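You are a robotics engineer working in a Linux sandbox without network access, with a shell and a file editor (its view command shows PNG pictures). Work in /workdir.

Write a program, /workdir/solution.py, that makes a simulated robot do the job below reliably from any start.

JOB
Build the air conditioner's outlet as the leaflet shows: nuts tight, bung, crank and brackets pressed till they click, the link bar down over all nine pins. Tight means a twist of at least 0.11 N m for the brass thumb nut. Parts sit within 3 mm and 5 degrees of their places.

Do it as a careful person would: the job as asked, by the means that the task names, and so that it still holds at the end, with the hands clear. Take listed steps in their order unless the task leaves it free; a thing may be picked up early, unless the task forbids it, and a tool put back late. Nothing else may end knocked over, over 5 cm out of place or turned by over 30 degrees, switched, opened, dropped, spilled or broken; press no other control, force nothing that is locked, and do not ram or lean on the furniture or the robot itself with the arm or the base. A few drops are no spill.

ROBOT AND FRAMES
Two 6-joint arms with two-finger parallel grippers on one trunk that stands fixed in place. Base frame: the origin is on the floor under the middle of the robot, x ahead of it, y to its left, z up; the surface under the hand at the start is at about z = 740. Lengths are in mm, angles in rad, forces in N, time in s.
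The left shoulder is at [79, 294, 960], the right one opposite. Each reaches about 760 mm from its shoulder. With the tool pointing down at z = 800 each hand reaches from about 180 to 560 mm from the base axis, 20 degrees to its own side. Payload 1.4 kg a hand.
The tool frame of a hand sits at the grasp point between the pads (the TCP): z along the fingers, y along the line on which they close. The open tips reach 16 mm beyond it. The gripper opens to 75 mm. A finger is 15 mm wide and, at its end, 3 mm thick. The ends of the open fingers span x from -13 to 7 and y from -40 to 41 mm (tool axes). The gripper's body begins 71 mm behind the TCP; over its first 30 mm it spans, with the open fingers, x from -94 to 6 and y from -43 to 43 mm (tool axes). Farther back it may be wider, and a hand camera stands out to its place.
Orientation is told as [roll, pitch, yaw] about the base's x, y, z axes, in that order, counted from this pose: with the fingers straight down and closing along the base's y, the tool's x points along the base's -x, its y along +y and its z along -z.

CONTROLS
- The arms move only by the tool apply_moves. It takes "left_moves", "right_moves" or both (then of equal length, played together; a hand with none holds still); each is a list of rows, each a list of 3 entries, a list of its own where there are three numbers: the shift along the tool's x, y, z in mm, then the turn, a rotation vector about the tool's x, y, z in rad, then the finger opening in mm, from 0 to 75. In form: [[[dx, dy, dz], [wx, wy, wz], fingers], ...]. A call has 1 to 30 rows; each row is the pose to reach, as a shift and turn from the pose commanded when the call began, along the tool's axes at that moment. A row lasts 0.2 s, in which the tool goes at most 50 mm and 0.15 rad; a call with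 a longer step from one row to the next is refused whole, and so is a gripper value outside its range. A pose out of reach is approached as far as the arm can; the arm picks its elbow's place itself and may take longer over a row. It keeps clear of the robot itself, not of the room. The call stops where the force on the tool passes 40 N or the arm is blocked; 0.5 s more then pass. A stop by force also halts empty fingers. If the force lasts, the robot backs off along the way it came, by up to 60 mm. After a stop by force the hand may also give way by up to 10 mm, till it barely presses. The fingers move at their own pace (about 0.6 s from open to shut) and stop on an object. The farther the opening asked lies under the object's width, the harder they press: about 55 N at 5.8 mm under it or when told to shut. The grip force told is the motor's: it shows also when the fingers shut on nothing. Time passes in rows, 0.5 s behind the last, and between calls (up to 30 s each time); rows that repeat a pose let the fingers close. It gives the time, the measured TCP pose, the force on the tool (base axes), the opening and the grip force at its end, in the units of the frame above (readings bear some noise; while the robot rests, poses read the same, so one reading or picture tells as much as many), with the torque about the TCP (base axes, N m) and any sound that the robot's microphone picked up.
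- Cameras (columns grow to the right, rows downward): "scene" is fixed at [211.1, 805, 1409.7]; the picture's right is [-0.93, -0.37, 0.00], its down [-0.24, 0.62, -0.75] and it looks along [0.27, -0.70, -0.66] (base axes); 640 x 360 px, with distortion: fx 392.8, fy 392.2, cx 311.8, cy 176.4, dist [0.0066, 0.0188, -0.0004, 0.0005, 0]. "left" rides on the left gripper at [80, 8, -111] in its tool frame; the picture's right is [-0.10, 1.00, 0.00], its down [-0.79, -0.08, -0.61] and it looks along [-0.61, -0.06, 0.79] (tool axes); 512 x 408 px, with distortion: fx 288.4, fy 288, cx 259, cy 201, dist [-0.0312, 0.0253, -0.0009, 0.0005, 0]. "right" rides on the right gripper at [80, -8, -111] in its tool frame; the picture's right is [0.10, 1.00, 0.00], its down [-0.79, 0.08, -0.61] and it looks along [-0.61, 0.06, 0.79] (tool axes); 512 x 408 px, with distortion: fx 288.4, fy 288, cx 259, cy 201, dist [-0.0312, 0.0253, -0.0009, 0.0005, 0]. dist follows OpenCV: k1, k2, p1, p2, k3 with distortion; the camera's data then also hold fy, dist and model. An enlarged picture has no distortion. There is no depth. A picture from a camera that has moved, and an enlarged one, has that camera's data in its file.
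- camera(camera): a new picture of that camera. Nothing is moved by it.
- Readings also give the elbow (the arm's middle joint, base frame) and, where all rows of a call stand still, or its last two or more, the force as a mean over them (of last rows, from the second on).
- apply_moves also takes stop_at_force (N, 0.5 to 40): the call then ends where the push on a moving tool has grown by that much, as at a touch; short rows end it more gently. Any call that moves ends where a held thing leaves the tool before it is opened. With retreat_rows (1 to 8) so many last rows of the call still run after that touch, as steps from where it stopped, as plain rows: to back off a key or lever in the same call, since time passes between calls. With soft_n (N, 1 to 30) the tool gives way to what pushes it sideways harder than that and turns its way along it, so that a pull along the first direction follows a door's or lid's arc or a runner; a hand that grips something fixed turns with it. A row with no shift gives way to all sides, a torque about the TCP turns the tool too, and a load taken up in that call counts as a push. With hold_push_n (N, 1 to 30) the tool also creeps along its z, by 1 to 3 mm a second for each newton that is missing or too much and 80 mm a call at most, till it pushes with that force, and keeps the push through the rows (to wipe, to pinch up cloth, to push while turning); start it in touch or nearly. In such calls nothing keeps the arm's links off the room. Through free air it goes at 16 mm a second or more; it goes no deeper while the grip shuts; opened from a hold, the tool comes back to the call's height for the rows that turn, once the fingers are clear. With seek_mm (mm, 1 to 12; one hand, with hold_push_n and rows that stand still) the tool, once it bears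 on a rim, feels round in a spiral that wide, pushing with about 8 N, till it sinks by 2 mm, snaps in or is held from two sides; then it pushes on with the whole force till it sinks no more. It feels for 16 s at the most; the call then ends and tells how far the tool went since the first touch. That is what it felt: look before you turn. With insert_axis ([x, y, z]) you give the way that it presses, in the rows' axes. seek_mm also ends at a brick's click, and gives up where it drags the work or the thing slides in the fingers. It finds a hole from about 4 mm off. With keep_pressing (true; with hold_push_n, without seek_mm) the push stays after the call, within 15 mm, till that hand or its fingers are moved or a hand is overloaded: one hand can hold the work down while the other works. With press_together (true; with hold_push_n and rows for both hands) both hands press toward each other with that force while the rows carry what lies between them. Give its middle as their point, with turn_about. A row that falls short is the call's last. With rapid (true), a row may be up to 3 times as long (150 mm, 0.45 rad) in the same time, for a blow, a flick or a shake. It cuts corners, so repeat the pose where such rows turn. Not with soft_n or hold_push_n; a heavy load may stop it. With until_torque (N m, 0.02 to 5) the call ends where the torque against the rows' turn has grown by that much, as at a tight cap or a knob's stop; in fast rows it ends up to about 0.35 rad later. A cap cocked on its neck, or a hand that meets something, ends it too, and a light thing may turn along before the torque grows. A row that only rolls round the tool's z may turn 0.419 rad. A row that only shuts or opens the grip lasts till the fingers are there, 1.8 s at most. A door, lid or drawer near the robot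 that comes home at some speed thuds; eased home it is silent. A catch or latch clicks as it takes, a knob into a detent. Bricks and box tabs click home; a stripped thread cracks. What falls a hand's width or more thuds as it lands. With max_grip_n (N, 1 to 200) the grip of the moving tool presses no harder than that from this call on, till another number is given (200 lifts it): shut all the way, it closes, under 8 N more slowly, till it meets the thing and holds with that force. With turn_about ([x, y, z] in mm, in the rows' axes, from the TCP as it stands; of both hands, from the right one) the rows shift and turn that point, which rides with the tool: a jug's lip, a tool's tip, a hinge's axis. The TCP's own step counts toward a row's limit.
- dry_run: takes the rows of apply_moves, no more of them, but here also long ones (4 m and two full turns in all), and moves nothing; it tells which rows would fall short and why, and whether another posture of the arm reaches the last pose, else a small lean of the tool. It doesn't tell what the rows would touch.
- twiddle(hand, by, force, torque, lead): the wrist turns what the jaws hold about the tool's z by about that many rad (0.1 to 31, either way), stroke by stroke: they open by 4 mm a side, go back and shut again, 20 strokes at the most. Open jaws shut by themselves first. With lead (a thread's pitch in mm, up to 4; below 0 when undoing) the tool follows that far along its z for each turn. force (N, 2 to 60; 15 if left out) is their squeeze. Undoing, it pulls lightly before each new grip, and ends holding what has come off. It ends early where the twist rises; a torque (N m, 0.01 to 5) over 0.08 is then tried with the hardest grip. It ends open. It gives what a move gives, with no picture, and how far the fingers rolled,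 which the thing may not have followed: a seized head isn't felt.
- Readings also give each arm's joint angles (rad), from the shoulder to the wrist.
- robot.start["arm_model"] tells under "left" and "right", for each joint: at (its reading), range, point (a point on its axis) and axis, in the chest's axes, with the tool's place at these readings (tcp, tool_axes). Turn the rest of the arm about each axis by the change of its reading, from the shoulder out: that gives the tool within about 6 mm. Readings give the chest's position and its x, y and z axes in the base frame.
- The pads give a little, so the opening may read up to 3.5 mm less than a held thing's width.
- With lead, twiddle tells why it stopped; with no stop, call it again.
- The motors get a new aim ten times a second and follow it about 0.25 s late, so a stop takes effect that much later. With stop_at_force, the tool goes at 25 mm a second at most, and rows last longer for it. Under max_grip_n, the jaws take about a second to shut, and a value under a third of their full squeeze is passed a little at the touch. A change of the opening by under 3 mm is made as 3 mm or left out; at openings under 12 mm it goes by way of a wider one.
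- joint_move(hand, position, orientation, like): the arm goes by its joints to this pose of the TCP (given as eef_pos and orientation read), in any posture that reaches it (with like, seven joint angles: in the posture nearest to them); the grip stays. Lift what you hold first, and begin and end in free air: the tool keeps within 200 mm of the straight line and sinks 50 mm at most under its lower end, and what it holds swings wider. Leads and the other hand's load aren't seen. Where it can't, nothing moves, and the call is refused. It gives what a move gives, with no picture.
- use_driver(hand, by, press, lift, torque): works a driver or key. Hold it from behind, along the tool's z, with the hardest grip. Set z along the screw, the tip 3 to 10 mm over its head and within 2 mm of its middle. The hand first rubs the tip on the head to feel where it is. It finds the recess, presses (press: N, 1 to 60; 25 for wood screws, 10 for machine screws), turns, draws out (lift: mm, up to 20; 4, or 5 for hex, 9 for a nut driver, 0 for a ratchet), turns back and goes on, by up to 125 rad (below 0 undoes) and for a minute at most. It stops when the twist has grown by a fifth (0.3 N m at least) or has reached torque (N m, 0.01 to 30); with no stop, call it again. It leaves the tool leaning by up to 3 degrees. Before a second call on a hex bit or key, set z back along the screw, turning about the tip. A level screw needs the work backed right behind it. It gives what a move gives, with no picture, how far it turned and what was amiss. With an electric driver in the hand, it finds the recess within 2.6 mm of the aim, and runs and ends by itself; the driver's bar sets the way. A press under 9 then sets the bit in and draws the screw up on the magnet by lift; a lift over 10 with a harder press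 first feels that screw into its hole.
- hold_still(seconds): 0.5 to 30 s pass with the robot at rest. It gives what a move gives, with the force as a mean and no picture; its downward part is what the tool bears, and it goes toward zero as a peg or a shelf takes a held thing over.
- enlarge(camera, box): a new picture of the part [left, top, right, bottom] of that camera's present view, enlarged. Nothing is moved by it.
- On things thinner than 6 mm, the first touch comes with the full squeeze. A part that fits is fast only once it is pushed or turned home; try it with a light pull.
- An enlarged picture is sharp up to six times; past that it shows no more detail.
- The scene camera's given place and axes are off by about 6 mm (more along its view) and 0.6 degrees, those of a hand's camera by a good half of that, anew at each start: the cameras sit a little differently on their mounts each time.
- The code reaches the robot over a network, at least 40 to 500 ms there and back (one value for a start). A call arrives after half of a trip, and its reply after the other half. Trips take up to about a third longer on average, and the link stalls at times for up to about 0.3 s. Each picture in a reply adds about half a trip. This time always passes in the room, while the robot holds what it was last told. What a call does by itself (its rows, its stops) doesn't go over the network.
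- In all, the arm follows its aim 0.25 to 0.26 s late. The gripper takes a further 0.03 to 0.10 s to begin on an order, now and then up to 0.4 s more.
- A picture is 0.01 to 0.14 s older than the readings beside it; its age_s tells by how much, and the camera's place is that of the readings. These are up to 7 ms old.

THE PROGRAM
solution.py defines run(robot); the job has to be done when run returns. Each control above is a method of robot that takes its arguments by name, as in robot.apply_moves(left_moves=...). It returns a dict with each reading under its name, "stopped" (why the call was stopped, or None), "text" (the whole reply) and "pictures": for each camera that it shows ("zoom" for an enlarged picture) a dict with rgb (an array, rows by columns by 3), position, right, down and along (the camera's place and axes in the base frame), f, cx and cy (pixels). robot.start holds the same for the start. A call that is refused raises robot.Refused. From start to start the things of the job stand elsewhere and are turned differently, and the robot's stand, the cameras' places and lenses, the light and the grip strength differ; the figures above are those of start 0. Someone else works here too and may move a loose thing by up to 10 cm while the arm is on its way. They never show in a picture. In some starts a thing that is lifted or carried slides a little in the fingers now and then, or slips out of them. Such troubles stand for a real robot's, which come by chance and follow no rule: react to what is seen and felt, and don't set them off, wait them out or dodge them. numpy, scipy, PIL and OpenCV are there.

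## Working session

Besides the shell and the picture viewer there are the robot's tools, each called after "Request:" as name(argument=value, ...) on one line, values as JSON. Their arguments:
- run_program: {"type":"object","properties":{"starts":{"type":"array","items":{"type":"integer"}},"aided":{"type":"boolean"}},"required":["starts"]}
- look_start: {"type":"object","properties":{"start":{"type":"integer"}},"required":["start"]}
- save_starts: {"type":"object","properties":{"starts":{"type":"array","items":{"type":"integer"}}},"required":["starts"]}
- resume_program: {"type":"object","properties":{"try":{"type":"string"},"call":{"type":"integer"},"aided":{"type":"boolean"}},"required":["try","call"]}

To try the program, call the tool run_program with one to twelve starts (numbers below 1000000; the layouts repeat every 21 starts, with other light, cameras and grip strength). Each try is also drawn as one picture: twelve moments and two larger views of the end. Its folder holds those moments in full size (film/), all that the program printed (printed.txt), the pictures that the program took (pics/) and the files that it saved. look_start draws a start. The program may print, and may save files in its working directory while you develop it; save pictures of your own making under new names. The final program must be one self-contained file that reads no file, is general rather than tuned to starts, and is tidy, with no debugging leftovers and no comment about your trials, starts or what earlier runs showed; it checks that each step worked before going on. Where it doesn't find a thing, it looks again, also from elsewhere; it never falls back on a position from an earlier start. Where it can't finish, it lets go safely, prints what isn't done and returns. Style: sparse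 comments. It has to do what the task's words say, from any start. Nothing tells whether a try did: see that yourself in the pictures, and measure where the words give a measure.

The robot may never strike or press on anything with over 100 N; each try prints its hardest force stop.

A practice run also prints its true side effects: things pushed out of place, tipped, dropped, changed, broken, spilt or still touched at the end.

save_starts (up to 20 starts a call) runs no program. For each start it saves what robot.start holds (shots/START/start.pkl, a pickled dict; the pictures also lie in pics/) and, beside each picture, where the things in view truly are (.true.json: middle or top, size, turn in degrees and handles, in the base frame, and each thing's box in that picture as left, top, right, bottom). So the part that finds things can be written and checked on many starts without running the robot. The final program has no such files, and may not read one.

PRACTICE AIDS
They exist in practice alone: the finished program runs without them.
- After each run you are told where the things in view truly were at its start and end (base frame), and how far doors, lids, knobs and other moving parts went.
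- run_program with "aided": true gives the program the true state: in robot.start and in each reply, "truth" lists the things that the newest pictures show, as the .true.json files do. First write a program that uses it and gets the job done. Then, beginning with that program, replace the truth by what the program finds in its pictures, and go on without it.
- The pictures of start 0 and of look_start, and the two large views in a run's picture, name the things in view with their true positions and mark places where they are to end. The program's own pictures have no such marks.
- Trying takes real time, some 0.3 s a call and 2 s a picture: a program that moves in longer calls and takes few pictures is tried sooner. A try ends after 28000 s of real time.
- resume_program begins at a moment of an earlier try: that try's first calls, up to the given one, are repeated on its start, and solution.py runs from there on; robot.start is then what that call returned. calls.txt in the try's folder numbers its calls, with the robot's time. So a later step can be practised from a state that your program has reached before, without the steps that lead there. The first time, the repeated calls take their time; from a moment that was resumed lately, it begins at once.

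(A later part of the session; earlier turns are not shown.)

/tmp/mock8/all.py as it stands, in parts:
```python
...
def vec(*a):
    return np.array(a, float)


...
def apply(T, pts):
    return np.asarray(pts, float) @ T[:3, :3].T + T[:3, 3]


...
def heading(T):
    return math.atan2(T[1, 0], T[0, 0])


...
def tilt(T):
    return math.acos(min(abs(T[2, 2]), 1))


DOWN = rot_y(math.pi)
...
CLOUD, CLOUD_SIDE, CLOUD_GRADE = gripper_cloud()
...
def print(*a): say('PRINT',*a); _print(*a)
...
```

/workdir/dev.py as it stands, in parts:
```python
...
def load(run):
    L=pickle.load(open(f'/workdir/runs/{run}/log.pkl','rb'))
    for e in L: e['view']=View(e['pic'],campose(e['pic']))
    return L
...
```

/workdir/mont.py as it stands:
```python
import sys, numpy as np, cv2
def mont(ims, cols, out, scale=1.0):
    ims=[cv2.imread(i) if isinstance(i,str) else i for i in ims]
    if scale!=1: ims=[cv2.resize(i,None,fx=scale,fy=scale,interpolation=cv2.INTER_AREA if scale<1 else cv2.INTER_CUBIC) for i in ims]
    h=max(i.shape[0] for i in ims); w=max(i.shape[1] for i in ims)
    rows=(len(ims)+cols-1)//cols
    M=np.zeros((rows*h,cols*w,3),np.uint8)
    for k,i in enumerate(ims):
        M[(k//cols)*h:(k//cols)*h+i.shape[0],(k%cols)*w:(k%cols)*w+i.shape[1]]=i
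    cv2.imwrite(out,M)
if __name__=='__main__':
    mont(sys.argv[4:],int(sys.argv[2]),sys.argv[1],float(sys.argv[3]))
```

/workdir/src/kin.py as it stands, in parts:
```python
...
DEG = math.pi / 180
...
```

Request:
run_program(starts=[18,5,1])

```text
start 18: the program ran to its end; ended at 469 s after 534 calls; force stops 0; side effects: none; picture: runs/020_start18/film.png
truly, at the start (base frame, mm): air outlet base middle [476.0, 100.0, 759.0], turned -90.0 degrees; vane middle [297.0, 408.0, 778.0], turned -94.0 degrees; vane middle [294.0, 364.0, 778.0], turned -94.0 degrees; vane middle [666.0, 516.0, 774.0], turned 65.0 degrees; vane middle [228.0, 292.0, 774.0], turned 8.0 degrees; vane middle [574.0, 246.0, 774.0], turned -37.0 degrees; vane middle [227.0, 442.0, 774.0], turned -28.0 degrees; vane middle [430.0, 502.0, 774.0], turned 33.0 degrees; vane middle [342.0, 500.0, 774.0], turned -140.0 degrees; swing motor middle [373.0, -288.0, 755.0], turned 178.0 degrees; link bar middle [266.0, 100.0, 763.0], turned -90.0 degrees; louvre middle [339.0, 100.0, 763.0], turned -90.0 degrees; drain bung middle [214.0, 78.0, 749.0], turned 73.0 degrees; brass thumb nut middle [314.0, -286.0, 747.0], turned 133.0 degrees; brass thumb nut middle [386.0, -67.0, 747.0], turned 125.0 degrees; louvre bracket middle [488.0, -278.0, 746.0], turned 178.0 degrees
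truly, at the end (base frame, mm): air outlet base middle [476.0, 100.0, 759.0], turned -90.0 degrees; vane middle [297.0, 408.0, 778.0], turned -94.0 degrees; vane middle [294.0, 364.0, 778.0], turned -94.0 degrees; vane middle [666.0, 516.0, 774.0], turned 65.0 degrees; vane middle [228.0, 292.0, 774.0], turned 8.0 degrees; vane middle [574.0, 246.0, 774.0], turned -37.0 degrees; vane middle [227.0, 442.0, 774.0], turned -28.0 degrees; vane middle [430.0, 502.0, 774.0], turned 33.0 degrees; vane middle [342.0, 500.0, 774.0], turned -140.0 degrees; swing motor middle [373.0, -288.0, 755.0], turned 178.0 degrees; link bar middle [266.0, 100.0, 763.0], turned -90.0 degrees; louvre middle [339.0, 100.0, 763.0], turned -90.0 degrees; drain bung middle [214.0, 78.0, 749.0], turned 73.0 degrees; brass thumb nut middle [314.0, -286.0, 747.0], turned 133.0 degrees; brass thumb nut middle [386.0, -67.0, 747.0], turned 125.0 degrees; louvre bracket middle [488.0, -278.0, 746.0], turned 178.0 degrees

start 5: the program ran to its end; ended at 459 s after 534 calls; force stops 0; side effects: none; picture: runs/020_start5/film.png
truly, at the start (base frame, mm): air outlet base middle [501.0, 59.0, 759.0], turned -96.0 degrees; vane middle [309.0, 457.0, 774.0], turned -47.0 degrees; vane middle [201.0, 201.0, 774.0], turned 0.0 degrees; vane middle [251.0, 260.0, 774.0], turned -79.0 degrees; vane middle [586.0, 436.0, 774.0], turned -81.0 degrees; vane middle [222.0, 460.0, 774.0], turned -19.0 degrees; vane middle [441.0, 462.0, 774.0], turned 143.0 degrees; vane middle [517.0, 362.0, 778.0], turned -90.0 degrees; vane middle [517.0, 318.0, 778.0], turned -90.0 degrees; swing motor middle [296.0, -328.0, 755.0], turned 31.0 degrees; link bar middle [252.0, 29.0, 763.0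], turned -88.0 degrees; louvre middle [325.0, 32.0, 763.0], turned -88.0 degrees; drain bung middle [205.0, -94.0, 749.0], turned 86.0 degrees; brass thumb nut middle [588.0, -261.0, 747.0], turned -126.0 degrees; brass thumb nut middle [434.0, -314.0, 747.0], turned 134.0 degrees; louvre bracket middle [379.0, -170.0, 746.0], turned 110.0 degrees
truly, at the end (base frame, mm): air outlet base middle [501.0, 59.0, 759.0], turned -96.0 degrees; vane middle [309.0, 457.0, 774.0], turned -47.0 degrees; vane middle [201.0, 201.0, 774.0], turned 0.0 degrees; vane middle [251.0, 260.0, 774.0], turned -79.0 degrees; vane middle [222.0, 460.0, 774.0], turned -19.0 degrees; vane middle [441.0, 462.0, 774.0], turned 143.0 degrees; vane middle [517.0, 318.0, 778.0], turned -90.0 degrees; swing motor middle [296.0, -328.0, 755.0], turned 31.0 degrees; link bar middle [252.0, 29.0, 763.0], turned -88.0 degrees; louvre middle [325.0, 32.0, 763.0], turned -88.0 degrees; drain bung middle [205.0, -94.0, 749.0], turned 86.0 degrees; brass thumb nut middle [588.0, -261.0, 747.0], turned -126.0 degrees; brass thumb nut middle [434.0, -314.0, 747.0], turned 134.0 degrees; louvre bracket middle [379.0, -170.0, 746.0], turned 110.0 degrees; louvre bracket middle [552.0, -335.0, 746.0], turned -138.0 degrees; crank middle [368.0, -261.0, 761.0], turned 29.0 degrees

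start 1: the program ran to its end; ended at 468 s after 534 calls; force stops 0; side effects: none; picture: runs/020_start1/film.png
truly, at the start (base frame, mm): air outlet base middle [476.0, 100.0, 759.0], turned -90.0 degrees; vane middle [197.0, 376.0, 774.0], turned 48.0 degrees; vane middle [263.0, 511.0, 774.0], turned -168.0 degrees; vane middle [408.0, 532.0, 774.0], turned -53.0 degrees; vane middle [594.0, 266.0, 774.0], turned 128.0 degrees; vane middle [473.0, 544.0, 774.0], turned -166.0 degrees; vane middle [325.0, 531.0, 774.0], turned 13.0 degrees; vane middle [612.0, 364.0, 774.0], turned -116.0 degrees; vane middle [518.0, 378.0, 778.0], turned -90.0 degrees; swing motor middle [591.0, -148.0, 755.0], turned -120.0 degrees; link bar middle [283.0, 106.0, 763.0], turned -88.0 degrees; louvre middle [356.0, 109.0, 763.0], turned -88.0 degrees; drain bung middle [399.0, -277.0, 749.0], turned -98.0 degrees; brass thumb nut middle [481.0, -186.0, 762.0], turned 169.0 degrees; brass thumb nut middle [311.0, -156.0, 762.0], turned -171.0 degrees; louvre bracket middle [302.0, -291.0, 746.0], turned 61.0 degrees
truly, at the end (base frame, mm): air outlet base middle [476.0, 100.0, 759.0], turned -90.0 degrees; vane middle [197.0, 376.0, 774.0], turned 48.0 degrees; vane middle [263.0, 511.0, 774.0], turned -168.0 degrees; vane middle [408.0, 532.0, 774.0], turned -53.0 degrees; vane middle [594.0, 266.0, 774.0], turned 128.0 degrees; vane middle [473.0, 544.0, 774.0], turned -166.0 degrees; vane middle [325.0, 531.0, 774.0], turned 13.0 degrees; vane middle [612.0, 364.0, 774.0], turned -116.0 degrees; vane middle [518.0, 378.0, 778.0], turned -90.0 degrees; swing motor middle [591.0, -148.0, 755.0], turned -120.0 degrees; link bar middle [283.0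, 106.0, 763.0], turned -88.0 degrees; louvre middle [356.0, 109.0, 763.0], turned -88.0 degrees; drain bung middle [399.0, -277.0, 749.0], turned -98.0 degrees; brass thumb nut middle [481.0, -186.0, 762.0], turned 169.0 degrees; brass thumb nut middle [311.0, -156.0, 762.0], turned -171.0 degrees; louvre bracket middle [302.0, -291.0, 746.0], turned 61.0 degrees
```

```bash
cd /workdir && head -30 dev.py; cat > /tmp/a1.py <<'P'
import pickle,numpy as np,sys
exec(open('src/kin.py').read())
np.set_printoptions(precision=2,suppress=True,linewidth=200)
for st in (18,5,1):
    D,DR,X=pickle.load(open(f'runs/020_start{st}/d.pkl','rb'))
    print('start',st)
    for S in ['pre']+[f'S{i}' for i in range(6)]:
        e=np.array([d['e'] for d in D if d['tag']==S]); dq=np.array([d['q']-d.get('aim',d['qs'][-1]) for d in D if d['tag']==S])/DEG
        print(S,'mean',e.mean(0),'rms',np.sqrt((e**2).mean(0)),'max lat %.2f'%np.hypot(e[:,0],e[:,1]).max(),'dq rms',np.sqrt((dq**2).mean(0)))
P
python /tmp/a1.py
```

```text
import pickle,sys,glob,json,os
from mont import mont
for _f in ['kin','see']+[m for m in ['parts','belief','scene','plan'] if os.path.exists(f'/workdir/src/{m}.py')]: exec(open(f'/workdir/src/{_f}.py').read())
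np.set_printoptions(precision=2,suppress=True,linewidth=170)
def campose(P): return pose(P['position'], Rotation.from_matrix(np.array([P['right'],P['down'],P['along']]).T).as_matrix())
def load(run):
    L=pickle.load(open(f'/workdir/runs/{run}/log.pkl','rb'))
    for e in L: e['view']=View(e['pic'],campose(e['pic']))
    return L
def draw(view,items,k=2,outline=False,gain=1.0,crop=None):
    im=view.raw[:,:,::-1]
    if gain!=1: im=(255*(im/255.)**(1/gain)).astype(np.uint8)
    im=cv2.resize(im,None,fx=k,fy=k,interpolation=cv2.INTER_CUBIC)
    for i,(s,T) in enumerate(items):
        _,uv,n,_,c=edge_points(s,view,T,outline)
        for p in uv: cv2.circle(im,tuple(np.round(((p+.5)*k-.5)*8).astype(int)),6,[(0,0,255),(0,255,0),(255,0,255),(0,255,255)][i%4],-1,cv2.LINE_AA,3)
    if crop is not None: im=im[int(crop[1]*k):int(crop[3]*k),int(crop[0]*k):int(crop[2]*k)]
    return im
def grid(view,box=None,k=3,step=10,gain=1.0):
    if box is None: box=(0,0,view.w,view.h)
    im=view.raw[box[1]:box[3],box[0]:box[2],::-1]
    if gain!=1: im=(255*(im/255.)**(1/gain)).astype(np.uint8)
    im=cv2.resize(im,None,fx=k,fy=k,interpolation=cv2.INTER_CUBIC)
    for x in range(-(-box[0]//step)*step,box[2],step):
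        for y in range(-(-box[1]//step)*step,box[3],step):
            p=(int((x-box[0]+.5)*k),int((y-box[1]+.5)*k)); big=x%(5*step)==0 and y%(5*step)==0
            cv2.circle(im,p,2 if big else 1,(0,0,255),-1)
            if big: cv2.putText(im,f'{x},{y}',(p[0]+3,p[1]-3),0,0.4,(0,255,255),1)
    return im
def ortho(view,T,x0,x1,y0,y1,k=4,step=10,gain=1.0):
start 18
pre mean [-0.2  -0.38  0.55] rms [0.79 0.77 1.09] max lat 1.72 dq rms [0.1  0.27 0.44 0.34 0.22 0.22]
S0 mean [ 0.05 -0.51  0.6 ] rms [0.53 0.68 0.85] max lat 1.34 dq rms [0.1  0.19 0.39 0.41 0.14 0.17]
S1 mean [-0.14 -0.52  0.44] rms [0.54 0.77 0.74] max lat 1.59 dq rms [0.08 0.24 0.45 0.34 0.16 0.15]
S2 mean [-0.18 -0.69  0.25] rms [0.6  0.89 0.64] max lat 1.74 dq rms [0.11 0.26 0.44 0.29 0.13 0.15]
S3 mean [-0.51 -0.35  0.01] rms [1.16 0.72 0.88] max lat 2.41 dq rms [0.07 0.25 0.62 0.46 0.18 0.17]
S4 mean [ 0.11 -0.04 -0.03] rms [0.56 0.57 0.81] max lat 1.18 dq rms [0.08 0.21 0.46 0.34 0.16 0.18]
S5 mean [-0.11 -0.43  0.73] rms [0.52 0.55 0.94] max lat 1.16 dq rms [0.08 0.24 0.29 0.19 0.12 0.11]
start 5
pre mean [-0.36 -0.43 -0.27] rms [0.73 0.81 0.97] max lat 2.21 dq rms [0.1  0.2  0.36 0.34 0.23 0.21]
S0 mean [-0.3  -0.63 -0.46] rms [0.53 0.8  1.  ] max lat 1.61 dq rms [0.08 0.21 0.37 0.32 0.19 0.22]
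S1 mean [-0.29 -0.36 -0.53] rms [0.55 0.66 0.94] max lat 1.44 dq rms [0.05 0.13 0.24 0.14 0.11 0.11]
S2 mean [-0.38 -0.29 -0.77] rms [0.71 0.51 1.16] max lat 1.57 dq rms [0.08 0.16 0.36 0.27 0.13 0.13]
S3 mean [-0.54 -0.62 -1.04] rms [0.68 0.66 1.22] max lat 1.55 dq rms [0.04 0.12 0.22 0.35 0.24 0.15]
S4 mean [0.4  0.3  0.48] rms [0.68 0.66 0.91] max lat 1.88 dq rms [0.08 0.11 0.33 0.22 0.18 0.09]
S5 mean [-0.23 -0.44 -0.18] rms [0.63 0.55 0.54] max lat 1.26 dq rms [0.05 0.11 0.25 0.24 0.08 0.15]
start 1
pre mean [-0.82 -0.01 -0.03] rms [1.09 0.7  0.94] max lat 2.51 dq rms [0.1  0.21 0.38 0.28 0.24 0.21]
S0 mean [-0.87  0.28 -0.15] rms [1.01 0.66 0.64] max lat 2.18 dq rms [0.12 0.25 0.51 0.3  0.23 0.21]
S1 mean [-0.39  0.06  0.16] rms [0.54 0.42 0.39] max lat 1.05 dq rms [0.07 0.19 0.33 0.24 0.14 0.09]
S2 mean [-0.99 -0.13 -0.62] rms [1.18 0.34 0.78] max lat 2.00 dq rms [0.08 0.18 0.47 0.28 0.11 0.17]
S3 mean [-0.93  0.01 -0.96] rms [1.15 0.36 1.17] max lat 2.02 dq rms [0.13 0.16 0.4  0.3  0.25 0.19]
S4 mean [0.3  0.16 0.55] rms [0.51 0.56 0.86] max lat 1.13 dq rms [0.07 0.11 0.34 0.27 0.13 0.09]
S5 mean [-0.94  0.33 -0.01] rms [1.01 0.58 0.47] max lat 1.57 dq rms [0.12 0.16 0.32 0.21 0.12 0.11]
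```

```bash
cd /workdir && cat > /tmp/a2.py <<'P'
import pickle,numpy as np,sys
exec(open('src/kin.py').read())
np.set_printoptions(precision=2,suppress=True,linewidth=200,formatter={'float':lambda x:'%6.2f'%x})
D,DR,X=pickle.load(open(f'runs/020_start18/d.pkl','rb'))
q0=D[0]['qs'][-1]
for d in D[:64]:
    print('%-5s %5.1f'%(d['tag'],d['t']),(d['qs'][-1]-q0)[[0,3]]/DEG,(d['q']-q0)/DEG,d['tau'])
for x in X: print([l for l in x[0].split('\n') if not l.startswith(('left','chest','right_j','right_el'))],x[1][:3,3],x[2][:3,3])
P
python /tmp/a2.py
```

```text
init    5.5 [  0.00   0.00] [ -0.05  -0.16  -0.03  -0.01  -0.07  -0.08] [  0.04  -0.34  -0.86  -0.79  -0.12   0.20]
stair   6.4 [  0.09   0.30] [  0.13  -0.32   0.71  -0.10   0.46   0.05] [  0.85   0.56   2.20   2.22  -0.17  -0.41]
stair   7.2 [  0.18   0.60] [ -0.01   0.01   0.41   0.36   0.34   0.31] [  0.18  -0.04   0.57   0.71  -0.05  -0.10]
stair   8.1 [  0.27   0.90] [  0.16   0.13   0.35   0.85   0.79   0.79] [ -0.01   0.20   0.78   0.80   0.06  -0.10]
stair   8.9 [  0.36   1.20] [  0.30   0.29   0.24   1.25   1.20   0.82] [  0.63   0.42   1.08   1.01  -0.17  -0.17]
stair   9.8 [  0.45   1.50] [  0.39   0.17   0.63   1.42   1.49   1.34] [  0.11  -0.60  -1.02  -0.81  -0.10   0.14]
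stair  10.6 [  0.54   1.80] [  0.45   0.34   0.55   1.68   1.79   1.82] [  0.10  -0.13  -0.86  -0.94  -0.05   0.18]
stair  11.4 [  0.63   2.10] [  0.63   0.33   0.93   1.89   2.17   1.87] [ -0.61  -1.21  -1.57  -1.10   0.06   0.26]
stair  12.3 [  0.72   2.40] [  0.54   0.39   1.26   2.02   2.08   2.09] [ -0.21  -0.05   0.53   0.66   0.10  -0.07]
stair  13.1 [  0.81   2.70] [  0.70   0.74   0.63   2.79   2.45   2.59] [  0.11  -0.63  -1.33  -1.18  -0.10   0.24]
stair  14.0 [  0.90   3.00] [  0.88   0.78   0.96   2.83   2.86   2.64] [  0.22   0.44   0.82   0.69  -0.04  -0.09]
stair  14.8 [  0.81   2.70] [  0.82   0.40   1.63   2.20   2.73   2.55] [  0.11   0.79   1.45   1.21   0.03  -0.20]
stair  15.7 [  0.72   2.40] [  0.67   0.59   0.72   2.59   2.40   2.54] [ -0.04   0.64   1.20   1.02   0.06  -0.15]
stair  16.6 [  0.63   2.10] [  0.57   0.65   0.63   2.20   2.07   2.00] [  0.01   0.79   1.22   0.94   0.06  -0.18]
stair  17.4 [  0.54   1.80] [  0.53   0.45   0.62   1.67   1.75   1.91] [  0.02   0.66   1.97   1.90   0.05  -0.40]
stair  18.3 [  0.45   1.50] [  0.57   0.16   0.81   1.37   1.86   1.65] [  0.18   0.84   1.88   1.69   0.04  -0.34]
stair  19.1 [  0.36   1.20] [  0.36   0.27   0.24   1.38   1.33   1.58] [  0.06   0.88   1.81   1.59   0.05  -0.30]
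stair  20.0 [  0.27   0.90] [  0.22   0.23   0.22   0.95   1.06   1.14] [ -0.22  -0.23  -0.67  -0.66   0.04   0.10]
stair  20.8 [  0.18   0.60] [  0.21   0.22   0.23   0.68   0.72   0.71] [ -0.42  -1.01  -1.83  -1.51  -0.00   0.26]
stair  21.6 [  0.09   0.30] [  0.06   0.12   0.06   0.45   0.37   0.67] [ -0.16   0.86   1.24   0.93   0.15  -0.19]
stair  22.5 [  0.00   0.00] [ -0.02   0.12  -0.25   0.27   0.08  -0.05] [ -0.19  -0.51  -0.29  -0.04   0.01  -0.03]
stair  23.5 [ -0.09  -0.30] [ -0.15  -0.22   0.41  -0.51  -0.34  -0.05] [ -0.04  -0.96  -1.80  -1.52  -0.08   0.23]
stair  24.4 [ -0.18  -0.60] [ -0.13  -0.22  -0.14  -0.64  -0.29  -0.32] [ -0.04  -0.29  -0.95  -0.95  -0.02   0.15]
stair  25.2 [ -0.27  -0.90] [ -0.23  -0.24  -0.33  -0.83  -0.74  -0.81] [ -0.59  -1.21  -2.50  -2.21   0.05   0.38]
stair  26.1 [ -0.36  -1.20] [ -0.38  -0.40  -0.23  -1.14  -1.07  -0.77] [ -0.12   0.48   1.16   1.08   0.08  -0.18]
stair  26.9 [ -0.45  -1.50] [ -0.52  -0.57  -0.39  -1.39  -1.43  -1.45] [ -0.83  -1.47  -2.82  -2.44   0.08   0.41]
stair  27.8 [ -0.54  -1.80] [ -0.63  -0.33  -0.98  -1.51  -1.77  -1.94] [  0.22   0.32   0.49   0.39  -0.02  -0.10]
stair  28.6 [ -0.45  -1.50] [ -0.41  -0.58  -0.23  -1.73  -1.52  -1.62] [  0.57   0.99   2.54   2.43  -0.06  -0.35]
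stair  29.4 [ -0.36  -1.20] [ -0.46  -0.46  -0.17  -1.35  -1.34  -1.41] [ -0.18  -0.12  -0.23  -0.19   0.04   0.02]
stair  30.3 [ -0.27  -0.90] [ -0.32  -0.23  -0.49  -0.88  -0.88  -0.89] [ -0.17  -0.72  -1.28  -1.08   0.01   0.20]
stair  31.2 [ -0.18  -0.60] [ -0.11  -0.43  -0.06  -0.74  -0.54  -0.58] [  0.08   1.18   2.15   1.79   0.10  -0.29]
stair  32.1 [ -0.09  -0.30] [ -0.23  -0.14  -0.28  -0.35  -0.53  -0.60] [ -0.76  -0.12  -0.49  -0.50   0.27   0.10]
stair  32.9 [  0.00   0.00] [ -0.06  -0.35   0.50  -0.53  -0.14  -0.09] [  0.28   0.51   2.19   2.25   0.01  -0.40]
rest   33.8 [  0.00   0.00] [ -0.11  -0.20   0.35  -0.31  -0.14  -0.07] [ -0.05   0.61   1.04   0.84   0.12  -0.14]
rest   34.6 [  0.00   0.00] [ -0.11  -0.20   0.35  -0.31  -0.14  -0.07] [ -0.30   0.15   0.89   0.96   0.15  -0.16]
rest   35.5 [  0.00   0.00] [ -0.11  -0.20   0.35  -0.31  -0.14  -0.07] [  0.28   0.26   0.92   0.92   0.01  -0.16]
stir   37.1 [  0.30   1.00] [  0.15   0.35   0.20   1.09   0.89   0.67] [  0.22   0.64   1.21   1.04   0.01  -0.19]
stir   38.8 [  0.30   1.00] [  0.16   0.28   0.26   1.10   0.89   0.68] [  0.05   0.17   0.83   0.87   0.04  -0.11]
stir   40.4 [  0.30   1.00] [  0.28   0.33  -0.14   1.27   0.87   0.80] [ -0.36  -0.26  -0.69  -0.66   0.06   0.17]
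stir   42.1 [  0.30   1.00] [  0.28   0.33  -0.14   1.27   0.87   0.80] [  0.29  -0.39  -0.88  -0.81  -0.15   0.14]
stir   43.7 [  0.30   1.00] [  0.32   0.37  -0.23   1.36   0.98   0.84] [  0.15  -0.71  -0.86  -0.56  -0.09   0.09]
stir   45.4 [ -0.00   0.00] [  0.13  -0.02  -0.09   0.35   0.47   0.33] [ -0.17  -0.91  -0.80  -0.40  -0.04   0.08]
stir   47.0 [ -0.00   0.00] [  0.02   0.05  -0.47   0.43   0.06   0.34] [ -0.37  -0.13  -0.33  -0.30   0.11   0.03]
stir   48.6 [ -0.00   0.00] [ -0.00   0.06  -0.41   0.37   0.06   0.32] [ -0.38   0.36   0.06  -0.16   0.14   0.02]
stir   50.3 [ -0.00   0.00] [ -0.00   0.06  -0.39   0.35   0.06   0.32] [  0.17  -0.20  -0.20  -0.11  -0.08   0.00]
stir   52.0 [ -0.00   0.00] [ -0.03   0.05  -0.41   0.37   0.06   0.29] [  0.16  -0.49  -0.85  -0.70  -0.12   0.12]
stir   53.6 [  0.09   0.30] [ -0.05  -0.16   0.32   0.16   0.10   0.21] [ -0.36  -0.28  -0.98  -0.97   0.06   0.18]
stir   55.3 [  0.09   0.30] [ -0.05  -0.16   0.32   0.16   0.10   0.21] [ -0.16  -0.30  -0.91  -0.88   0.00   0.16]
stir   56.9 [  0.09   0.30] [ -0.03  -0.04  -0.03   0.38   0.10   0.23] [ -0.18  -0.60  -1.38  -1.25  -0.04   0.25]
stir   58.6 [  0.09   0.30] [ -0.01  -0.00   0.17   0.39   0.10   0.31] [  0.18   0.32   0.56   0.47  -0.01  -0.08]
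stir   60.2 [  0.09   0.30] [  0.01   0.00   0.09   0.59   0.13   0.33] [  0.16   1.18   2.56   2.29   0.07  -0.42]
stir   61.9 [ -0.09  -0.30] [ -0.15  -0.14   0.06  -0.29  -0.33  -0.35] [  0.07  -0.43  -0.32  -0.11  -0.06  -0.00]
stir   63.5 [ -0.09  -0.30] [ -0.15  -0.14   0.06  -0.29  -0.33  -0.35] [ -0.24  -0.19  -0.34  -0.27   0.05   0.08]
stir   65.2 [ -0.09  -0.30] [ -0.16  -0.11  -0.02  -0.24  -0.33  -0.35] [  0.18  -0.79  -0.75  -0.40  -0.11   0.01]
stir   66.8 [ -0.09  -0.30] [ -0.18   0.00  -0.57  -0.05  -0.39  -0.37] [ -0.53  -1.08  -1.52  -1.14   0.05   0.24]
stir   68.5 [ -0.09  -0.30] [ -0.18  -0.05  -0.50  -0.07  -0.39  -0.37] [ -0.21   0.38   0.38   0.21   0.10  -0.03]
ramp   72.2 [  0.90   3.00] [  0.85   0.67   1.25   2.65   2.87   2.61] [  0.74   1.07   2.52   2.27  -0.12  -0.40]
ramp   75.9 [ -0.90  -3.00] [ -0.94  -1.03  -0.48  -3.26  -2.79  -2.89] [  0.19   0.37   1.09   1.06  -0.01  -0.20]
ramp   81.5 [  0.00   0.00] [  0.05   0.03  -0.44   0.44   0.11  -0.04] [  0.19  -0.95  -1.48  -1.17  -0.15   0.23]
ramp   83.0 [  1.20   4.00] [  1.18   0.88   1.44   3.97   3.95   3.73] [  0.09  -0.59  -1.63  -1.54  -0.09   0.30]
ramp   84.4 [  0.00   0.00] [  0.04   0.07  -0.49   0.49   0.28   0.42] [ -0.31  -0.88  -1.63  -1.37  -0.07   0.24]
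ramp   89.0 [  0.00   0.00] [  0.04  -0.04  -0.32   0.32   0.31   0.42] [  0.16  -0.44  -0.91  -0.80  -0.14   0.12]
pre    90.5 [ -1.06   0.23] [ -1.20   0.11  -0.04  -0.18   3.52   0.75] [ -0.53  -1.17  -2.41  -2.14   0.05   0.33]
S2     95.3 [ -1.06   0.23] [ -1.18   0.58  -0.55   0.04   3.58   0.67] [  0.23   0.20   0.12   0.02  -0.06   0.01]
['time: 464.2', 'right_eef_pos: [198.1, -146.9, 880.3]', 'right_orientation: [0.012, -0.003, 0.004]', 'right_force: [2.3, -0.1, -0.7]', 'right_ft_torque: [0.06, 0.04, 0.04]', 'right_opening: 30.0', 'right_grip_force: 0.1', "right joints allow a turn about the tool's z of: [1.396, -2.967]"] [199.30 -146.76 880.08] [198.10 -146.90 880.30]
['time: 465.1', 'right_eef_pos: [198.1, -147.0, 880.3]', 'right_orientation: [0.012, -0.002, 0.004]', 'right_force: [2.3, 1.3, -0.2]', 'right_mean force: [2.08, 0.71, 0.16]', 'right_ft_torque: [0.04, 0.02, 0.06]', 'right_opening: 30.0', 'right_grip_force: 0.1', "right joints allow a turn about the tool's z of: [1.396, -2.967]"] [199.30 -146.76 880.08] [198.10 -147.00 880.30]
['time: 468.5', 'right_eef_pos: [298.5, -146.5, 880.2]', 'right_orientation: [0.012, -0.011, -0.002]', 'right_force: [-1.8, -0.3, 0.2]', 'right_ft_torque: [0.03, -0.02, -0.03]', 'right_opening: 30.0', 'right_grip_force: 0.1', "right joints allow a turn about the tool's z of: [1.571, -2.618]"] [299.30 -146.76 880.08] [298.50 -146.50 880.20]
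```

```bash
cd /workdir && cat > /tmp/a2.py <<'P'
import pickle,numpy as np,sys
exec(open('src/kin.py').read())
np.set_printoptions(precision=2,suppress=True,linewidth=200,formatter={'float':lambda x:'%6.2f'%x})
D,DR,X=pickle.load(open(f'runs/020_start{sys.argv[1]}/d.pkl','rb'))
q0=D[0]['qs'][-1]; print(q0/DEG)
for d in D[int(sys.argv[2]):int(sys.argv[3])]:
    print('%-5s'%(d['tag']),'%5.2f'%((d['qs'][-1]-q0)[0]/DEG),(d['q']-d['qs'][-1])/DEG,(d['qj']-d['qs'][-1])/DEG,d['e'])
P
python /tmp/a2.py 18 0 62
```

```text
[ 27.45  55.37  52.88  71.75   0.00 103.45]
init   0.00 [ -0.05  -0.16  -0.03  -0.01  -0.07  -0.08] [ -0.07  -0.19  -0.00   0.04   0.01  -0.04] [  0.50  -0.00   1.50]
stair  0.09 [  0.04  -0.41   0.62  -0.40   0.16  -0.25] [  0.07  -0.34   0.54  -0.37   0.11  -0.34] [ -0.47  -0.29   0.53]
stair  0.18 [ -0.19  -0.17   0.23  -0.24  -0.26  -0.29] [ -0.25  -0.14   0.22  -0.27  -0.19  -0.35] [  0.56  -0.68   0.55]
stair  0.27 [ -0.11  -0.14   0.08  -0.05  -0.11  -0.11] [ -0.11  -0.12   0.13  -0.06  -0.09  -0.08] [  0.39  -0.46   0.94]
stair  0.36 [ -0.06  -0.07  -0.12   0.05   0.00  -0.38] [ -0.14  -0.15  -0.02   0.04   0.01  -0.38] [  0.43  -0.32   1.12]
stair  0.45 [ -0.06  -0.28   0.18  -0.08  -0.01  -0.16] [ -0.00  -0.30   0.18  -0.03   0.00  -0.16] [  0.16  -0.38   1.48]
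stair  0.54 [ -0.09  -0.20   0.01  -0.12  -0.01   0.02] [ -0.09  -0.10  -0.14  -0.04  -0.01   0.05] [  1.20  -0.23   1.62]
stair  0.63 [ -0.00  -0.30   0.30  -0.21   0.07  -0.23] [ -0.01  -0.30   0.17  -0.17   0.09  -0.25] [  0.03  -0.17   1.14]
stair  0.72 [ -0.18  -0.33   0.54  -0.38  -0.32  -0.31] [ -0.16  -0.28   0.48  -0.35  -0.33  -0.26] [ -0.03  -0.60   0.54]
stair  0.81 [ -0.11  -0.07  -0.18   0.09  -0.25  -0.11] [ -0.08  -0.20  -0.01  -0.02  -0.22  -0.04] [  0.61   0.18   1.53]
stair  0.90 [ -0.02  -0.12   0.06  -0.17  -0.14  -0.36] [ -0.05  -0.06   0.02  -0.15  -0.18  -0.34] [  0.24   0.46   0.79]
stair  0.81 [  0.01  -0.41   0.82  -0.50   0.03  -0.15] [  0.04  -0.37   0.68  -0.42   0.12  -0.16] [ -0.89  -0.42  -0.27]
stair  0.72 [ -0.05  -0.13  -0.00   0.19   0.00   0.14] [ -0.10  -0.16   0.08   0.16   0.02   0.03] [ -0.13  -0.60   1.04]
stair  0.63 [ -0.06   0.02   0.00   0.10  -0.03  -0.10] [ -0.01  -0.02  -0.00   0.18  -0.03  -0.07] [ -0.27  -0.57  -0.16]
stair  0.54 [ -0.01  -0.09   0.08  -0.13  -0.05   0.11] [  0.02  -0.10   0.09  -0.15  -0.13   0.17] [  0.40   0.27   0.42]
stair  0.45 [  0.12  -0.29   0.36  -0.13   0.36   0.15] [  0.11  -0.30   0.35  -0.14   0.29   0.07] [ -0.44  -0.28   0.58]
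stair  0.36 [ -0.00  -0.09  -0.12   0.18   0.13   0.38] [ -0.03  -0.15  -0.02   0.16   0.19   0.37] [  0.43  -0.32   1.12]
stair  0.27 [ -0.05  -0.04  -0.05   0.05   0.16   0.24] [ -0.05  -0.06  -0.16   0.17   0.20   0.15] [  0.69  -0.66   0.44]
stair  0.18 [  0.03   0.04   0.05   0.08   0.12   0.11] [  0.04  -0.03   0.16   0.07   0.10   0.05] [ -0.44  -0.38  -0.65]
stair  0.09 [ -0.03   0.03  -0.03   0.15   0.07   0.37] [ -0.04   0.06  -0.09   0.14   0.11   0.35] [  0.03  -0.59  -0.17]
stair  0.00 [ -0.02   0.12  -0.25   0.27   0.08  -0.05] [ -0.07   0.04  -0.17   0.27   0.01  -0.04] [ -0.00  -0.50   0.00]
stair -0.09 [ -0.06  -0.13   0.50  -0.21  -0.04   0.25] [ -0.09  -0.10   0.32  -0.17   0.03   0.26] [ -0.63  -0.80  -1.15]
stair -0.18 [  0.05  -0.04   0.04  -0.04   0.31   0.28] [ -0.00  -0.01  -0.11   0.07   0.33   0.22] [  0.45  -0.28  -0.02]
stair -0.27 [  0.04   0.03  -0.06   0.07   0.16   0.09] [  0.03   0.02  -0.02   0.02   0.22   0.12] [  0.02  -0.16  -0.10]
stair -0.36 [ -0.02  -0.04   0.13   0.06   0.13   0.43] [  0.01  -0.12   0.30  -0.08   0.12   0.42] [ -0.10  -0.73  -0.41]
stair -0.45 [ -0.07  -0.12   0.06   0.11   0.07   0.05] [ -0.02  -0.03  -0.12   0.17   0.08   0.03] [ -0.01  -0.88   0.67]
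stair -0.54 [ -0.09   0.21  -0.44   0.29   0.03  -0.14] [ -0.10   0.18  -0.43   0.35  -0.02  -0.13] [  0.67  -0.63   0.13]
stair -0.45 [  0.04  -0.13   0.22  -0.23  -0.02  -0.12] [  0.10  -0.20   0.28  -0.35   0.02  -0.08] [ -0.11   0.42   0.17]
stair -0.36 [ -0.10  -0.10   0.19  -0.15  -0.14  -0.21] [ -0.11  -0.12   0.19  -0.25  -0.22  -0.27] [  0.10  -0.43   0.09]
stair -0.27 [ -0.05   0.04  -0.22   0.02   0.02   0.01] [  0.03   0.02  -0.13  -0.03  -0.01   0.06] [  1.02  -0.06   0.70]
stair -0.18 [  0.07  -0.25   0.12  -0.14   0.06   0.02] [ -0.00  -0.30   0.18  -0.16  -0.02  -0.07] [  0.25   0.62   1.58]
stair -0.09 [ -0.14  -0.05  -0.19  -0.05  -0.23  -0.30] [ -0.15   0.02  -0.20  -0.06  -0.20  -0.25] [  1.17   0.00   1.45]
stair  0.00 [ -0.06  -0.35   0.50  -0.53  -0.14  -0.09] [ -0.07  -0.25   0.34  -0.36  -0.10  -0.04] [  0.60   0.20   0.90]
rest   0.00 [ -0.11  -0.20   0.35  -0.31  -0.14  -0.07] [ -0.07  -0.25   0.40  -0.36  -0.10  -0.04] [  0.30  -0.40   0.20]
rest   0.00 [ -0.11  -0.20   0.35  -0.31  -0.14  -0.07] [ -0.07  -0.25   0.40  -0.36  -0.10  -0.04] [  0.30  -0.40   0.20]
rest   0.00 [ -0.11  -0.20   0.35  -0.31  -0.14  -0.07] [ -0.07  -0.25   0.40  -0.36  -0.10  -0.04] [  0.30  -0.40   0.20]
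stir   0.30 [ -0.15   0.05  -0.10   0.09  -0.11  -0.33] [ -0.14   0.14  -0.30   0.24  -0.07  -0.35] [  0.27  -0.85   0.10]
stir   0.30 [ -0.14  -0.02  -0.04   0.10  -0.11  -0.32] [ -0.14   0.03  -0.19   0.24  -0.07  -0.35] [  0.07  -0.85   0.40]
stir   0.30 [ -0.02   0.03  -0.44   0.27  -0.13  -0.20] [ -0.08   0.14  -0.59   0.36  -0.07  -0.18] [  0.47   0.55   1.80]
stir   0.30 [ -0.02   0.03  -0.44   0.27  -0.13  -0.20] [ -0.08   0.14  -0.59   0.36  -0.07  -0.18] [  0.47   0.55   1.80]
stir   0.30 [  0.02   0.07  -0.53   0.36  -0.02  -0.16] [  0.03   0.14  -0.59   0.36  -0.07  -0.18] [  0.47   0.55   1.80]
stir  -0.00 [  0.13  -0.02  -0.09   0.35   0.47   0.33] [  0.16  -0.07  -0.00   0.27   0.41   0.25] [ -0.60  -0.70   0.20]
stir  -0.00 [  0.02   0.05  -0.47   0.43   0.06   0.34] [  0.05  -0.07  -0.29   0.27   0.13   0.25] [  0.40   0.20   1.60]
stir  -0.00 [ -0.00   0.06  -0.41   0.37   0.06   0.32] [ -0.07  -0.07  -0.29   0.27   0.13   0.25] [  0.50  -0.00   1.30]
stir  -0.00 [ -0.00   0.06  -0.39   0.35   0.06   0.32] [ -0.07  -0.07  -0.29   0.27   0.13   0.25] [  0.50  -0.00   1.20]
stir  -0.00 [ -0.03   0.05  -0.41   0.37   0.06   0.29] [ -0.07  -0.07  -0.29   0.27   0.13   0.25] [  0.60  -0.20   1.30]
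stir   0.09 [ -0.14  -0.25   0.23  -0.14  -0.20  -0.09] [ -0.16  -0.05  -0.09   0.03  -0.17  -0.05] [  0.33  -0.49   1.23]
stir   0.09 [ -0.14  -0.25   0.23  -0.14  -0.20  -0.09] [ -0.16  -0.05  -0.09   0.03  -0.17  -0.05] [  0.33  -0.49   1.23]
stir   0.09 [ -0.12  -0.13  -0.12   0.08  -0.20  -0.07] [ -0.16   0.06  -0.38   0.26  -0.17  -0.05] [  0.63  -0.19   1.73]
stir   0.09 [ -0.10  -0.09   0.08   0.09  -0.20   0.01] [ -0.16  -0.05   0.02   0.14  -0.17  -0.05] [ -0.27  -0.49   0.53]
stir   0.09 [ -0.08  -0.09  -0.00   0.29  -0.17   0.03] [ -0.16  -0.16   0.14   0.26  -0.17  -0.05] [ -0.77  -0.59   0.83]
stir  -0.09 [ -0.06  -0.05   0.15   0.01  -0.03  -0.05] [ -0.09  -0.10   0.20  -0.06  -0.09  -0.14] [ -0.33  -0.70  -0.25]
stir  -0.09 [ -0.06  -0.05   0.15   0.01  -0.03  -0.05] [ -0.09  -0.10   0.20  -0.06  -0.09  -0.14] [ -0.33  -0.70  -0.25]
stir  -0.09 [ -0.07  -0.02   0.07   0.06  -0.03  -0.05] [ -0.09  -0.10   0.20  -0.06  -0.09  -0.14] [ -0.23  -0.70  -0.15]
stir  -0.09 [ -0.09   0.09  -0.48   0.25  -0.09  -0.07] [ -0.09   0.13  -0.48   0.23  -0.09  -0.14] [  1.07   0.00   1.45]
stir  -0.09 [ -0.09   0.04  -0.41   0.23  -0.09  -0.07] [ -0.09   0.02  -0.48   0.23  -0.09  -0.14] [  0.97  -0.10   1.55]
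ramp   0.90 [ -0.05  -0.23   0.35  -0.35  -0.13  -0.39] [ -0.05  -0.17   0.30  -0.32  -0.12  -0.46] [  0.04   0.06   0.39]
ramp  -0.90 [ -0.04  -0.13   0.42  -0.26   0.21   0.11] [ -0.03  -0.15   0.44  -0.22   0.20   0.16] [  0.05  -1.01  -1.00]
ramp   0.00 [  0.05   0.03  -0.44   0.44   0.11  -0.04] [  0.05  -0.07  -0.29   0.33   0.13  -0.04] [ -0.00   0.10   1.60]
ramp   1.20 [ -0.02  -0.32   0.24  -0.03  -0.05  -0.27] [ -0.06  -0.19   0.00   0.17  -0.09  -0.37] [ -0.47  -0.19   1.58]
ramp   0.00 [  0.04   0.07  -0.49   0.49   0.28   0.42] [  0.05   0.04  -0.40   0.44   0.30   0.42] [  0.50  -0.30   1.40]
ramp   0.00 [  0.04  -0.04  -0.32   0.32   0.31   0.42] [  0.05   0.04  -0.46   0.44   0.30   0.42] [  0.70  -0.30   1.50]
```

```bash
cd /workdir && ls runs | tail -12; grep -E "FIT|misfit|carry|PRINT|measure|placed" runs/018_start5/out.txt | cut -c1-170 | head -70
```

```text
017_start5
017_start8
018_start1
018_start18
018_start5
018_start8
019_start1
019_start18
019_start5
020_start1
020_start18
020_start5
  77 c51 FIT vane [-65.  13.   5.] cpu25
 108 c56  carry vane left w2.3 cost3.1 from [499.9 322.  791.5] y-179 t10 to [502.4 127.6 791.1] y174 t10 base
 133 c73    misfit [ 1.  13.9 14.1] [-0.6 -0.7] F [array([-1.8,  1.1,  0.2])]
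 136 c75    misfit [ 0.9 13.7 13.9] [-0.6 -0.7] F [array([-2.4,  1.1,  0.3])]
 140 c77    misfit [ 0.4 12.8 12.8] [0.3 0.2] F [array([-3.6,  1.9,  0.5])]
 142 c79    misfit [0.4 6.4 6.6] [0.  0.3] F [array([-3. ,  1.9,  0.1])]
 144 c80  placed F [0.1 0.2 0.8]
 148 c84  measure vane (array([-65.5,  12.4,   5.6]), array([-0.5, -0.6,  0.6, -0. ,  0.1,  0.2])) base [497.7  62.1] -95.6
 148 c84 FITTED vane True base [497.7  62.1 739.7] y-96 t0
 148 c84 FIT vane [-105.   13.    5.] cpu33
 158 c92  carry vane left w2.3 cost3.1 from [499.7 364.7 791.4] y-179 t10 to [506.6 166.7 791. ] y174 t10 base
 182 c108    misfit [ 1.5 12.6 12.7] [-0.5 -1.3] F [array([ 0.4, -0.2,  0.6])]
 186 c110    misfit [ 1.5 11.7 11.7] [-1.3 -0.6] F [array([ 2.1, -0.5, -0.3])]
 189 c112    misfit [ 1.  13.  13.2] [ 0.3 -0.9] F [array([-2.7,  0.9, -0.3])]
 192 c114    misfit [ 1.  11.9 12. ] [-0.6 -0.7] F [array([-1.4,  1.1, -0.3])]
 194 c116    misfit [0.7 8.3 8.4] [-0.2 -0.5] F [array([ 0.3, -0.1,  2. ])]
 199 c120    misfit [ 1.2 11.6 11.6] [-1.1 -0.4] F [array([ 2.7,  0. , -0.3])]
 202 c122    misfit [ 1.  12.5 12.6] [ 0.1 -0.9] F [array([-0.1,  0. , -0.1])]
 206 c124    misfit [ 0.8 12.1 12.1] [-0.7 -0.3] F [array([ 3.3, -1.3, -1.3])]
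 209 c126    misfit [ 1.3 11.7 11.8] [-1.1 -0.6] F [array([ 2.3, -0.5, -0.2])]
 211 c128    misfit [0.5 6.9 7.1] [-0.1 -0.4] F [array([-1.4,  1.2,  1. ])]
 213 c129  placed F [-0.1 -0.2  1.3]
 217 c133  measure vane (array([-104.8,   12.5,    5.6]), array([ 0.2, -0.5,  0.6, -0.1,  0.1,  0.2])) base [497.6  61.6] -95.7
 217 c133 FITTED vane True base [497.6  61.6 739.7] y-96 t0
 217 c133 FIT vane [-145.   13.    5.] cpu39
 223 c137  carry vane left w2.3 cost3.2 from [576.2 439.  790.1] y-171 t20 to [519.1 205.2 794.6] y174 t20 base
 249 c154    misfit [ 1.  12.1 12.2] [-0.9  0.3] F [array([ 1. , -0.7,  0.4])]
 252 c156    misfit [ 2.  11.6 11.9] [-1.9  0.5] F [array([ 2.8, -1.4, -1.1])]
 255 c158    misfit [ 0.2 12.5 12.6] [-0.1  0.1] F [array([ 0.3, -1.1,  0.1])]
 257 c160    misfit [0.8 8.5 8.6] [0.5 0.4] F [array([-0.4, -0.3,  2.7])]
 262 c164    misfit [ 0.8 11.5 11.6] [-0.6  0.4] F [array([-1.4,  0.4, -0.2])]
 266 c166    misfit [ 0.3 12.1 12.2] [-0.3  0. ] F [array([ 2.6, -0.2, -0.4])]
 268 c168    misfit [0.1 7.  7.1] [0. 0.] F [array([-1. ,  0.2,  1.2])]
 270 c169  placed F [-0.2  0.2  1.7]
 274 c173  measure vane (array([-145.3,   12.3,    6.2]), array([-0.3, -0.7,  1.2, -0.3,  0.2,  0.6])) base [497.2  62. ] -95.7
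 274 c173 FITTED vane True base [497.2  62.  739.7] y-96 t0
 274 c173 FIT vane [-185.   13.    5.] cpu45
 281 c177  carry vane left w2.3 cost3.1 from [295.5 450.2 786.5] y-136 t10 to [514.2 246.3 790.8] y174 t10 base
 308 c194    misfit [ 0.3 13.3 13.4] [0.2 0.2] F [array([-2.4,  0.2, -0.4])]
 311 c196    misfit [0.4 6.7 6.9] [-0.4  0.2] F [array([-1.4,  0.4,  0.6])]
 313 c197  placed F [-0.3 -0.6  0.8]
 317 c201  measure vane (array([-185.3,   12.2,    5.7]), array([-0.3, -0.8,  0.7, -0.9,  0.3,  0.3])) base [497.8  62.1] -95.7
 317 c201 FITTED vane True base [497.8  62.1 739.6] y-96 t0
 317 c201 FIT vane [95. 13.  5.] cpu51
 324 c205  carry vane left w2.3 cost5.0 from [216.5 457.4 794.2] y-109 t20 to [495.1 -33.  798.8] y174 t20 base
 355 c223    misfit [ 0.7 11.6 11.7] [-0.4  0.5] F [array([ 2.5, -1.3,  0.5])]
 358 c225    misfit [ 0.5 11.3 11.4] [-0.4  0.3] F [array([-0.3, -0.8,  0.3])]
 361 c227    misfit [ 0.9 13.7 13.9] [ 0.7 -0.4] F [array([-3.1,  2.9,  0.1])]
 364 c229    misfit [ 0.9 13.  13.2] [ 0.6 -0.6] F [array([-4.4,  4.6,  0.1])]
 367 c231    misfit [0.3 4.7 4.8] [-0.2 -0. ] F [array([ 1.6, -0.2,  0.9])]
 369 c232  placed F [ 2.9 -2.7  2.9]
 373 c236  measure vane (array([95. , 12.5,  5.6]), array([-0. , -0.5,  0.6,  0.1, -0. , -0.2])) base [497.9  59.5] -95.7
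 373 c236 FITTED vane True base [497.9  59.5 739.7] y-96 t0
 373 c236 FIT vane [55. 13.  5.] cpu57
 380 c240  carry vane left w4.4 cost4.6 from [428.  449.  813.2] y143 t10 to [522.6   5.1 817.9] y-96 t10 base
 407 c257    misfit [ 1.  11.9 12.1] [0.9 0. ] F [array([ 2.3, -1.6,  0.7])]
 410 c259    misfit [ 1.7 12.  12.3] [ 1.4 -0.8] F [array([-3.3,  1.4,  0.2])]
 413 c261    misfit [ 1.4 11.8 12. ] [ 1.1 -0.7] F [array([-3.2,  2.2,  0.1])]
 417 c263    misfit [ 0.4 11.  11.1] [ 0.3 -0.1] F [array([-2.2,  1.5,  0. ])]
 419 c265    misfit [0.7 2.2 2.6] [-0.5  0.4] F [array([ 4.3, -2.8, -0.1])]
 421 c266  placed F [-4.4  1.7  0.4]
 425 c270  measure vane (array([55.4, 13.4,  5.7]), array([ 0.4,  0.4,  0.7, -0.1, -0.2, -0.4])) base [500.2  59.6] -95.9
 425 c270 FITTED vane True base [500.2  59.6 739.6] y-96 t0
 425 c270 FIT vane [15. 13.  5.] cpu62
 431 c274  carry vane left w2.3 cost4.0 from [239.7 260.5 792.5] y-168 t10 to [502.4  44.3 797.1] y174 t10 base
 460 c292    misfit [ 0.8 11.3 11.3] [-0.7  0.1] F [array([-0.7,  0. , -0.4])]
 464 c294    misfit [ 0.3 11.4 11.6] [-0.1  0.2] F [array([ 0. , -0.6,  0.8])]
 466 c296    misfit [0.5 6.1 6.4] [-0.   0.4] F [array([ 2. , -0.6,  0.6])]
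 468 c297  placed F [-3.9  2.6  0. ]
 472 c301  measure vane (array([14.7, 12.7,  5.6]), array([-0.3, -0.3,  0.6,  0.1,  0.2,  0.1])) base [498.2  60.4] -95.9
```

```bash
cd /workdir && cat > /tmp/a3.py <<'P'
import pickle,numpy as np,sys,collections
exec(open('src/kin.py').read())
np.set_printoptions(precision=2,suppress=True,linewidth=200)
for st in (18,5,1):
    D,DR,X=pickle.load(open(f'runs/020_start{st}/d.pkl','rb'))
    i=[k for k,d in enumerate(D) if d['tag']=='init'][1]
    for part in (D[:i],D[i:]):
        e=np.array([d['e'] for d in part if d['tag'] in('S0','S1','S2','S5','S3')]); 
        p=np.array([d['e'] for d in part if d['tag'] in('pre',)]); 
        print(st,'mean',e.mean(0),'sd',e.std(0),'pre',p.mean(0),p.std(0))
        for S in ('S0','S1','S5'):
            e=np.array([d['e'] for d in part if d['tag']==S]); print('     ',S,e.mean(0),e.std(0))
print(collections.Counter(t[:60] for o,T,t in DR).most_common(8))
print([t for o,T,t in DR if 'body' in t][:2])
P
python /tmp/a3.py
```

```text
18 mean [ 0.05 -0.42  0.51] sd [0.53 0.53 0.71] pre [-0.04 -0.33  0.53] [0.82 0.67 0.83]
      S0 [ 0.24 -0.42  0.68] [0.53 0.5  0.62]
      S1 [-0.13 -0.57  0.31] [0.36 0.57 0.71]
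      S5 [ 0.   -0.4   0.69] [0.33 0.35 0.57]
18 mean [-0.41 -0.57  0.29] sd [0.75 0.53 0.69] pre [-0.36 -0.43  0.57] [0.67 0.67 1.04]
      S0 [-0.13 -0.59  0.51] [0.45 0.39 0.58]
      S1 [-0.16 -0.47  0.57] [0.64 0.55 0.44]
      S5 [-0.21 -0.47  0.77] [0.63 0.32 0.61]
5 mean [-0.28 -0.37 -0.43] sd [0.52 0.39 0.83] pre [-0.31 -0.45 -0.18] [0.65 0.65 0.71]
      S0 [-0.23 -0.46 -0.63] [0.46 0.37 1.16]
      S1 [-0.29 -0.1  -0.16] [0.56 0.49 0.9 ]
      S5 [-0.17 -0.32  0.12] [0.55 0.27 0.3 ]
5 mean [-0.42 -0.56 -0.77] sd [0.51 0.47 0.74] pre [-0.42 -0.41 -0.36] [0.6  0.71 1.11]
      S0 [-0.37 -0.8  -0.29] [0.41 0.53 0.44]
      S1 [-0.3  -0.61 -0.9 ] [0.34 0.49 0.34]
      S5 [-0.28 -0.56 -0.49] [0.62 0.35 0.5 ]
1 mean [-0.7   0.   -0.25] sd [0.55 0.49 0.61] pre [-0.68 -0.17  0.1 ] [0.69 0.77 0.85]
      S0 [-0.99  0.1  -0.02] [0.53 0.59 0.53]
      S1 [-0.28 -0.06  0.05] [0.32 0.55 0.29]
      S5 [-0.84  0.31  0.1 ] [0.35 0.42 0.59]
1 mean [-0.95  0.22 -0.38] sd [0.57 0.44 0.73] pre [-0.96  0.14 -0.15] [0.73 0.58 1.01]
      S0 [-0.75  0.47 -0.29] [0.49 0.55 0.68]
      S1 [-0.49  0.18  0.28] [0.4  0.12 0.37]
      S5 [-1.04  0.35 -0.11] [0.35 0.54 0.29]
[('every row is in reach', 234), ('right hand would fall short: row 2 (row 2: the arm would mee', 63), ('right hand would fall short: row 1, 2 (row 1: joint 6 at its', 3)]
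["right hand would fall short: row 2 (row 2: the arm would meet the robot's body; short by 43.0 mm and 0.0 rad; no clear posture reaches the last pose from here)", "right hand would fall short: row 2 (row 2: the arm would meet the robot's body; short by 5.0 mm and 0.0 rad; no clear posture reaches the last pose from here; it does with the tool turned by [-0.227, 0.14, 0.0] rad about the base axes)"]
```

```bash
cd /workdir && cat > /tmp/a4.py <<'P'
from dev import *
import re
rows=[]
lo,hi=vec(-79,-429,793),vec(164,429,853)
for st in (18,5,1):
    D,DR,X=pickle.load(open(f'runs/020_start{st}/d.pkl','rb'))
    for op,T,t in DR:
        if 'row 1' in t: continue
        P=apply(T,CLOUD+np.outer(CLOUD_SIDE,[0,op/2,0]))
        d=np.maximum(lo-P,P-hi); dist=np.where((d>0).any(1),np.linalg.norm(np.maximum(d,0),axis=1),d.max(1))
        i=dist.argmin()
        rows.append((dist[i],'body' in t,op,CLOUD[i],T,t))
rows.sort(key=lambda r:r[0])
d=np.array([r[0] for r in rows]); b=np.array([r[1] for r in rows])
for a in range(-20,60,4): 
    k=(d>=a)&(d<a+4); print(a,k.sum(),b[k].sum())
print('far but refused')
for r in rows:
    if r[1] and r[0]>8: print('%.1f'%r[0],r[2],r[3],r[4][:3,3],'y%.0f'%(heading(r[4]@DOWN)/DEG),'t%.0f'%(tilt(r[4])/DEG),re.findall(r'short by [\d.]+',r[5]))
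print('near but ok')
for r in rows:
    if not r[1] and r[0]<3: print('%.1f'%r[0],r[2],r[3],r[4][:3,3],'y%.0f'%(heading(r[4]@DOWN)/DEG),'t%.0f'%(tilt(r[4])/DEG))
P
PYTHONPATH=. python /tmp/a4.py | head -90
```

```text
Traceback (most recent call last):
  File "/tmp/a4.py", line 1, in <module>
    from dev import *
  File "/workdir/dev.py", line 2, in <module>
    from mont import mont
  File "/workdir/mont.py", line 1, in <module>
    import sys, numpy as np, cv2
ModuleNotFoundError: No module named 'cv2'
```

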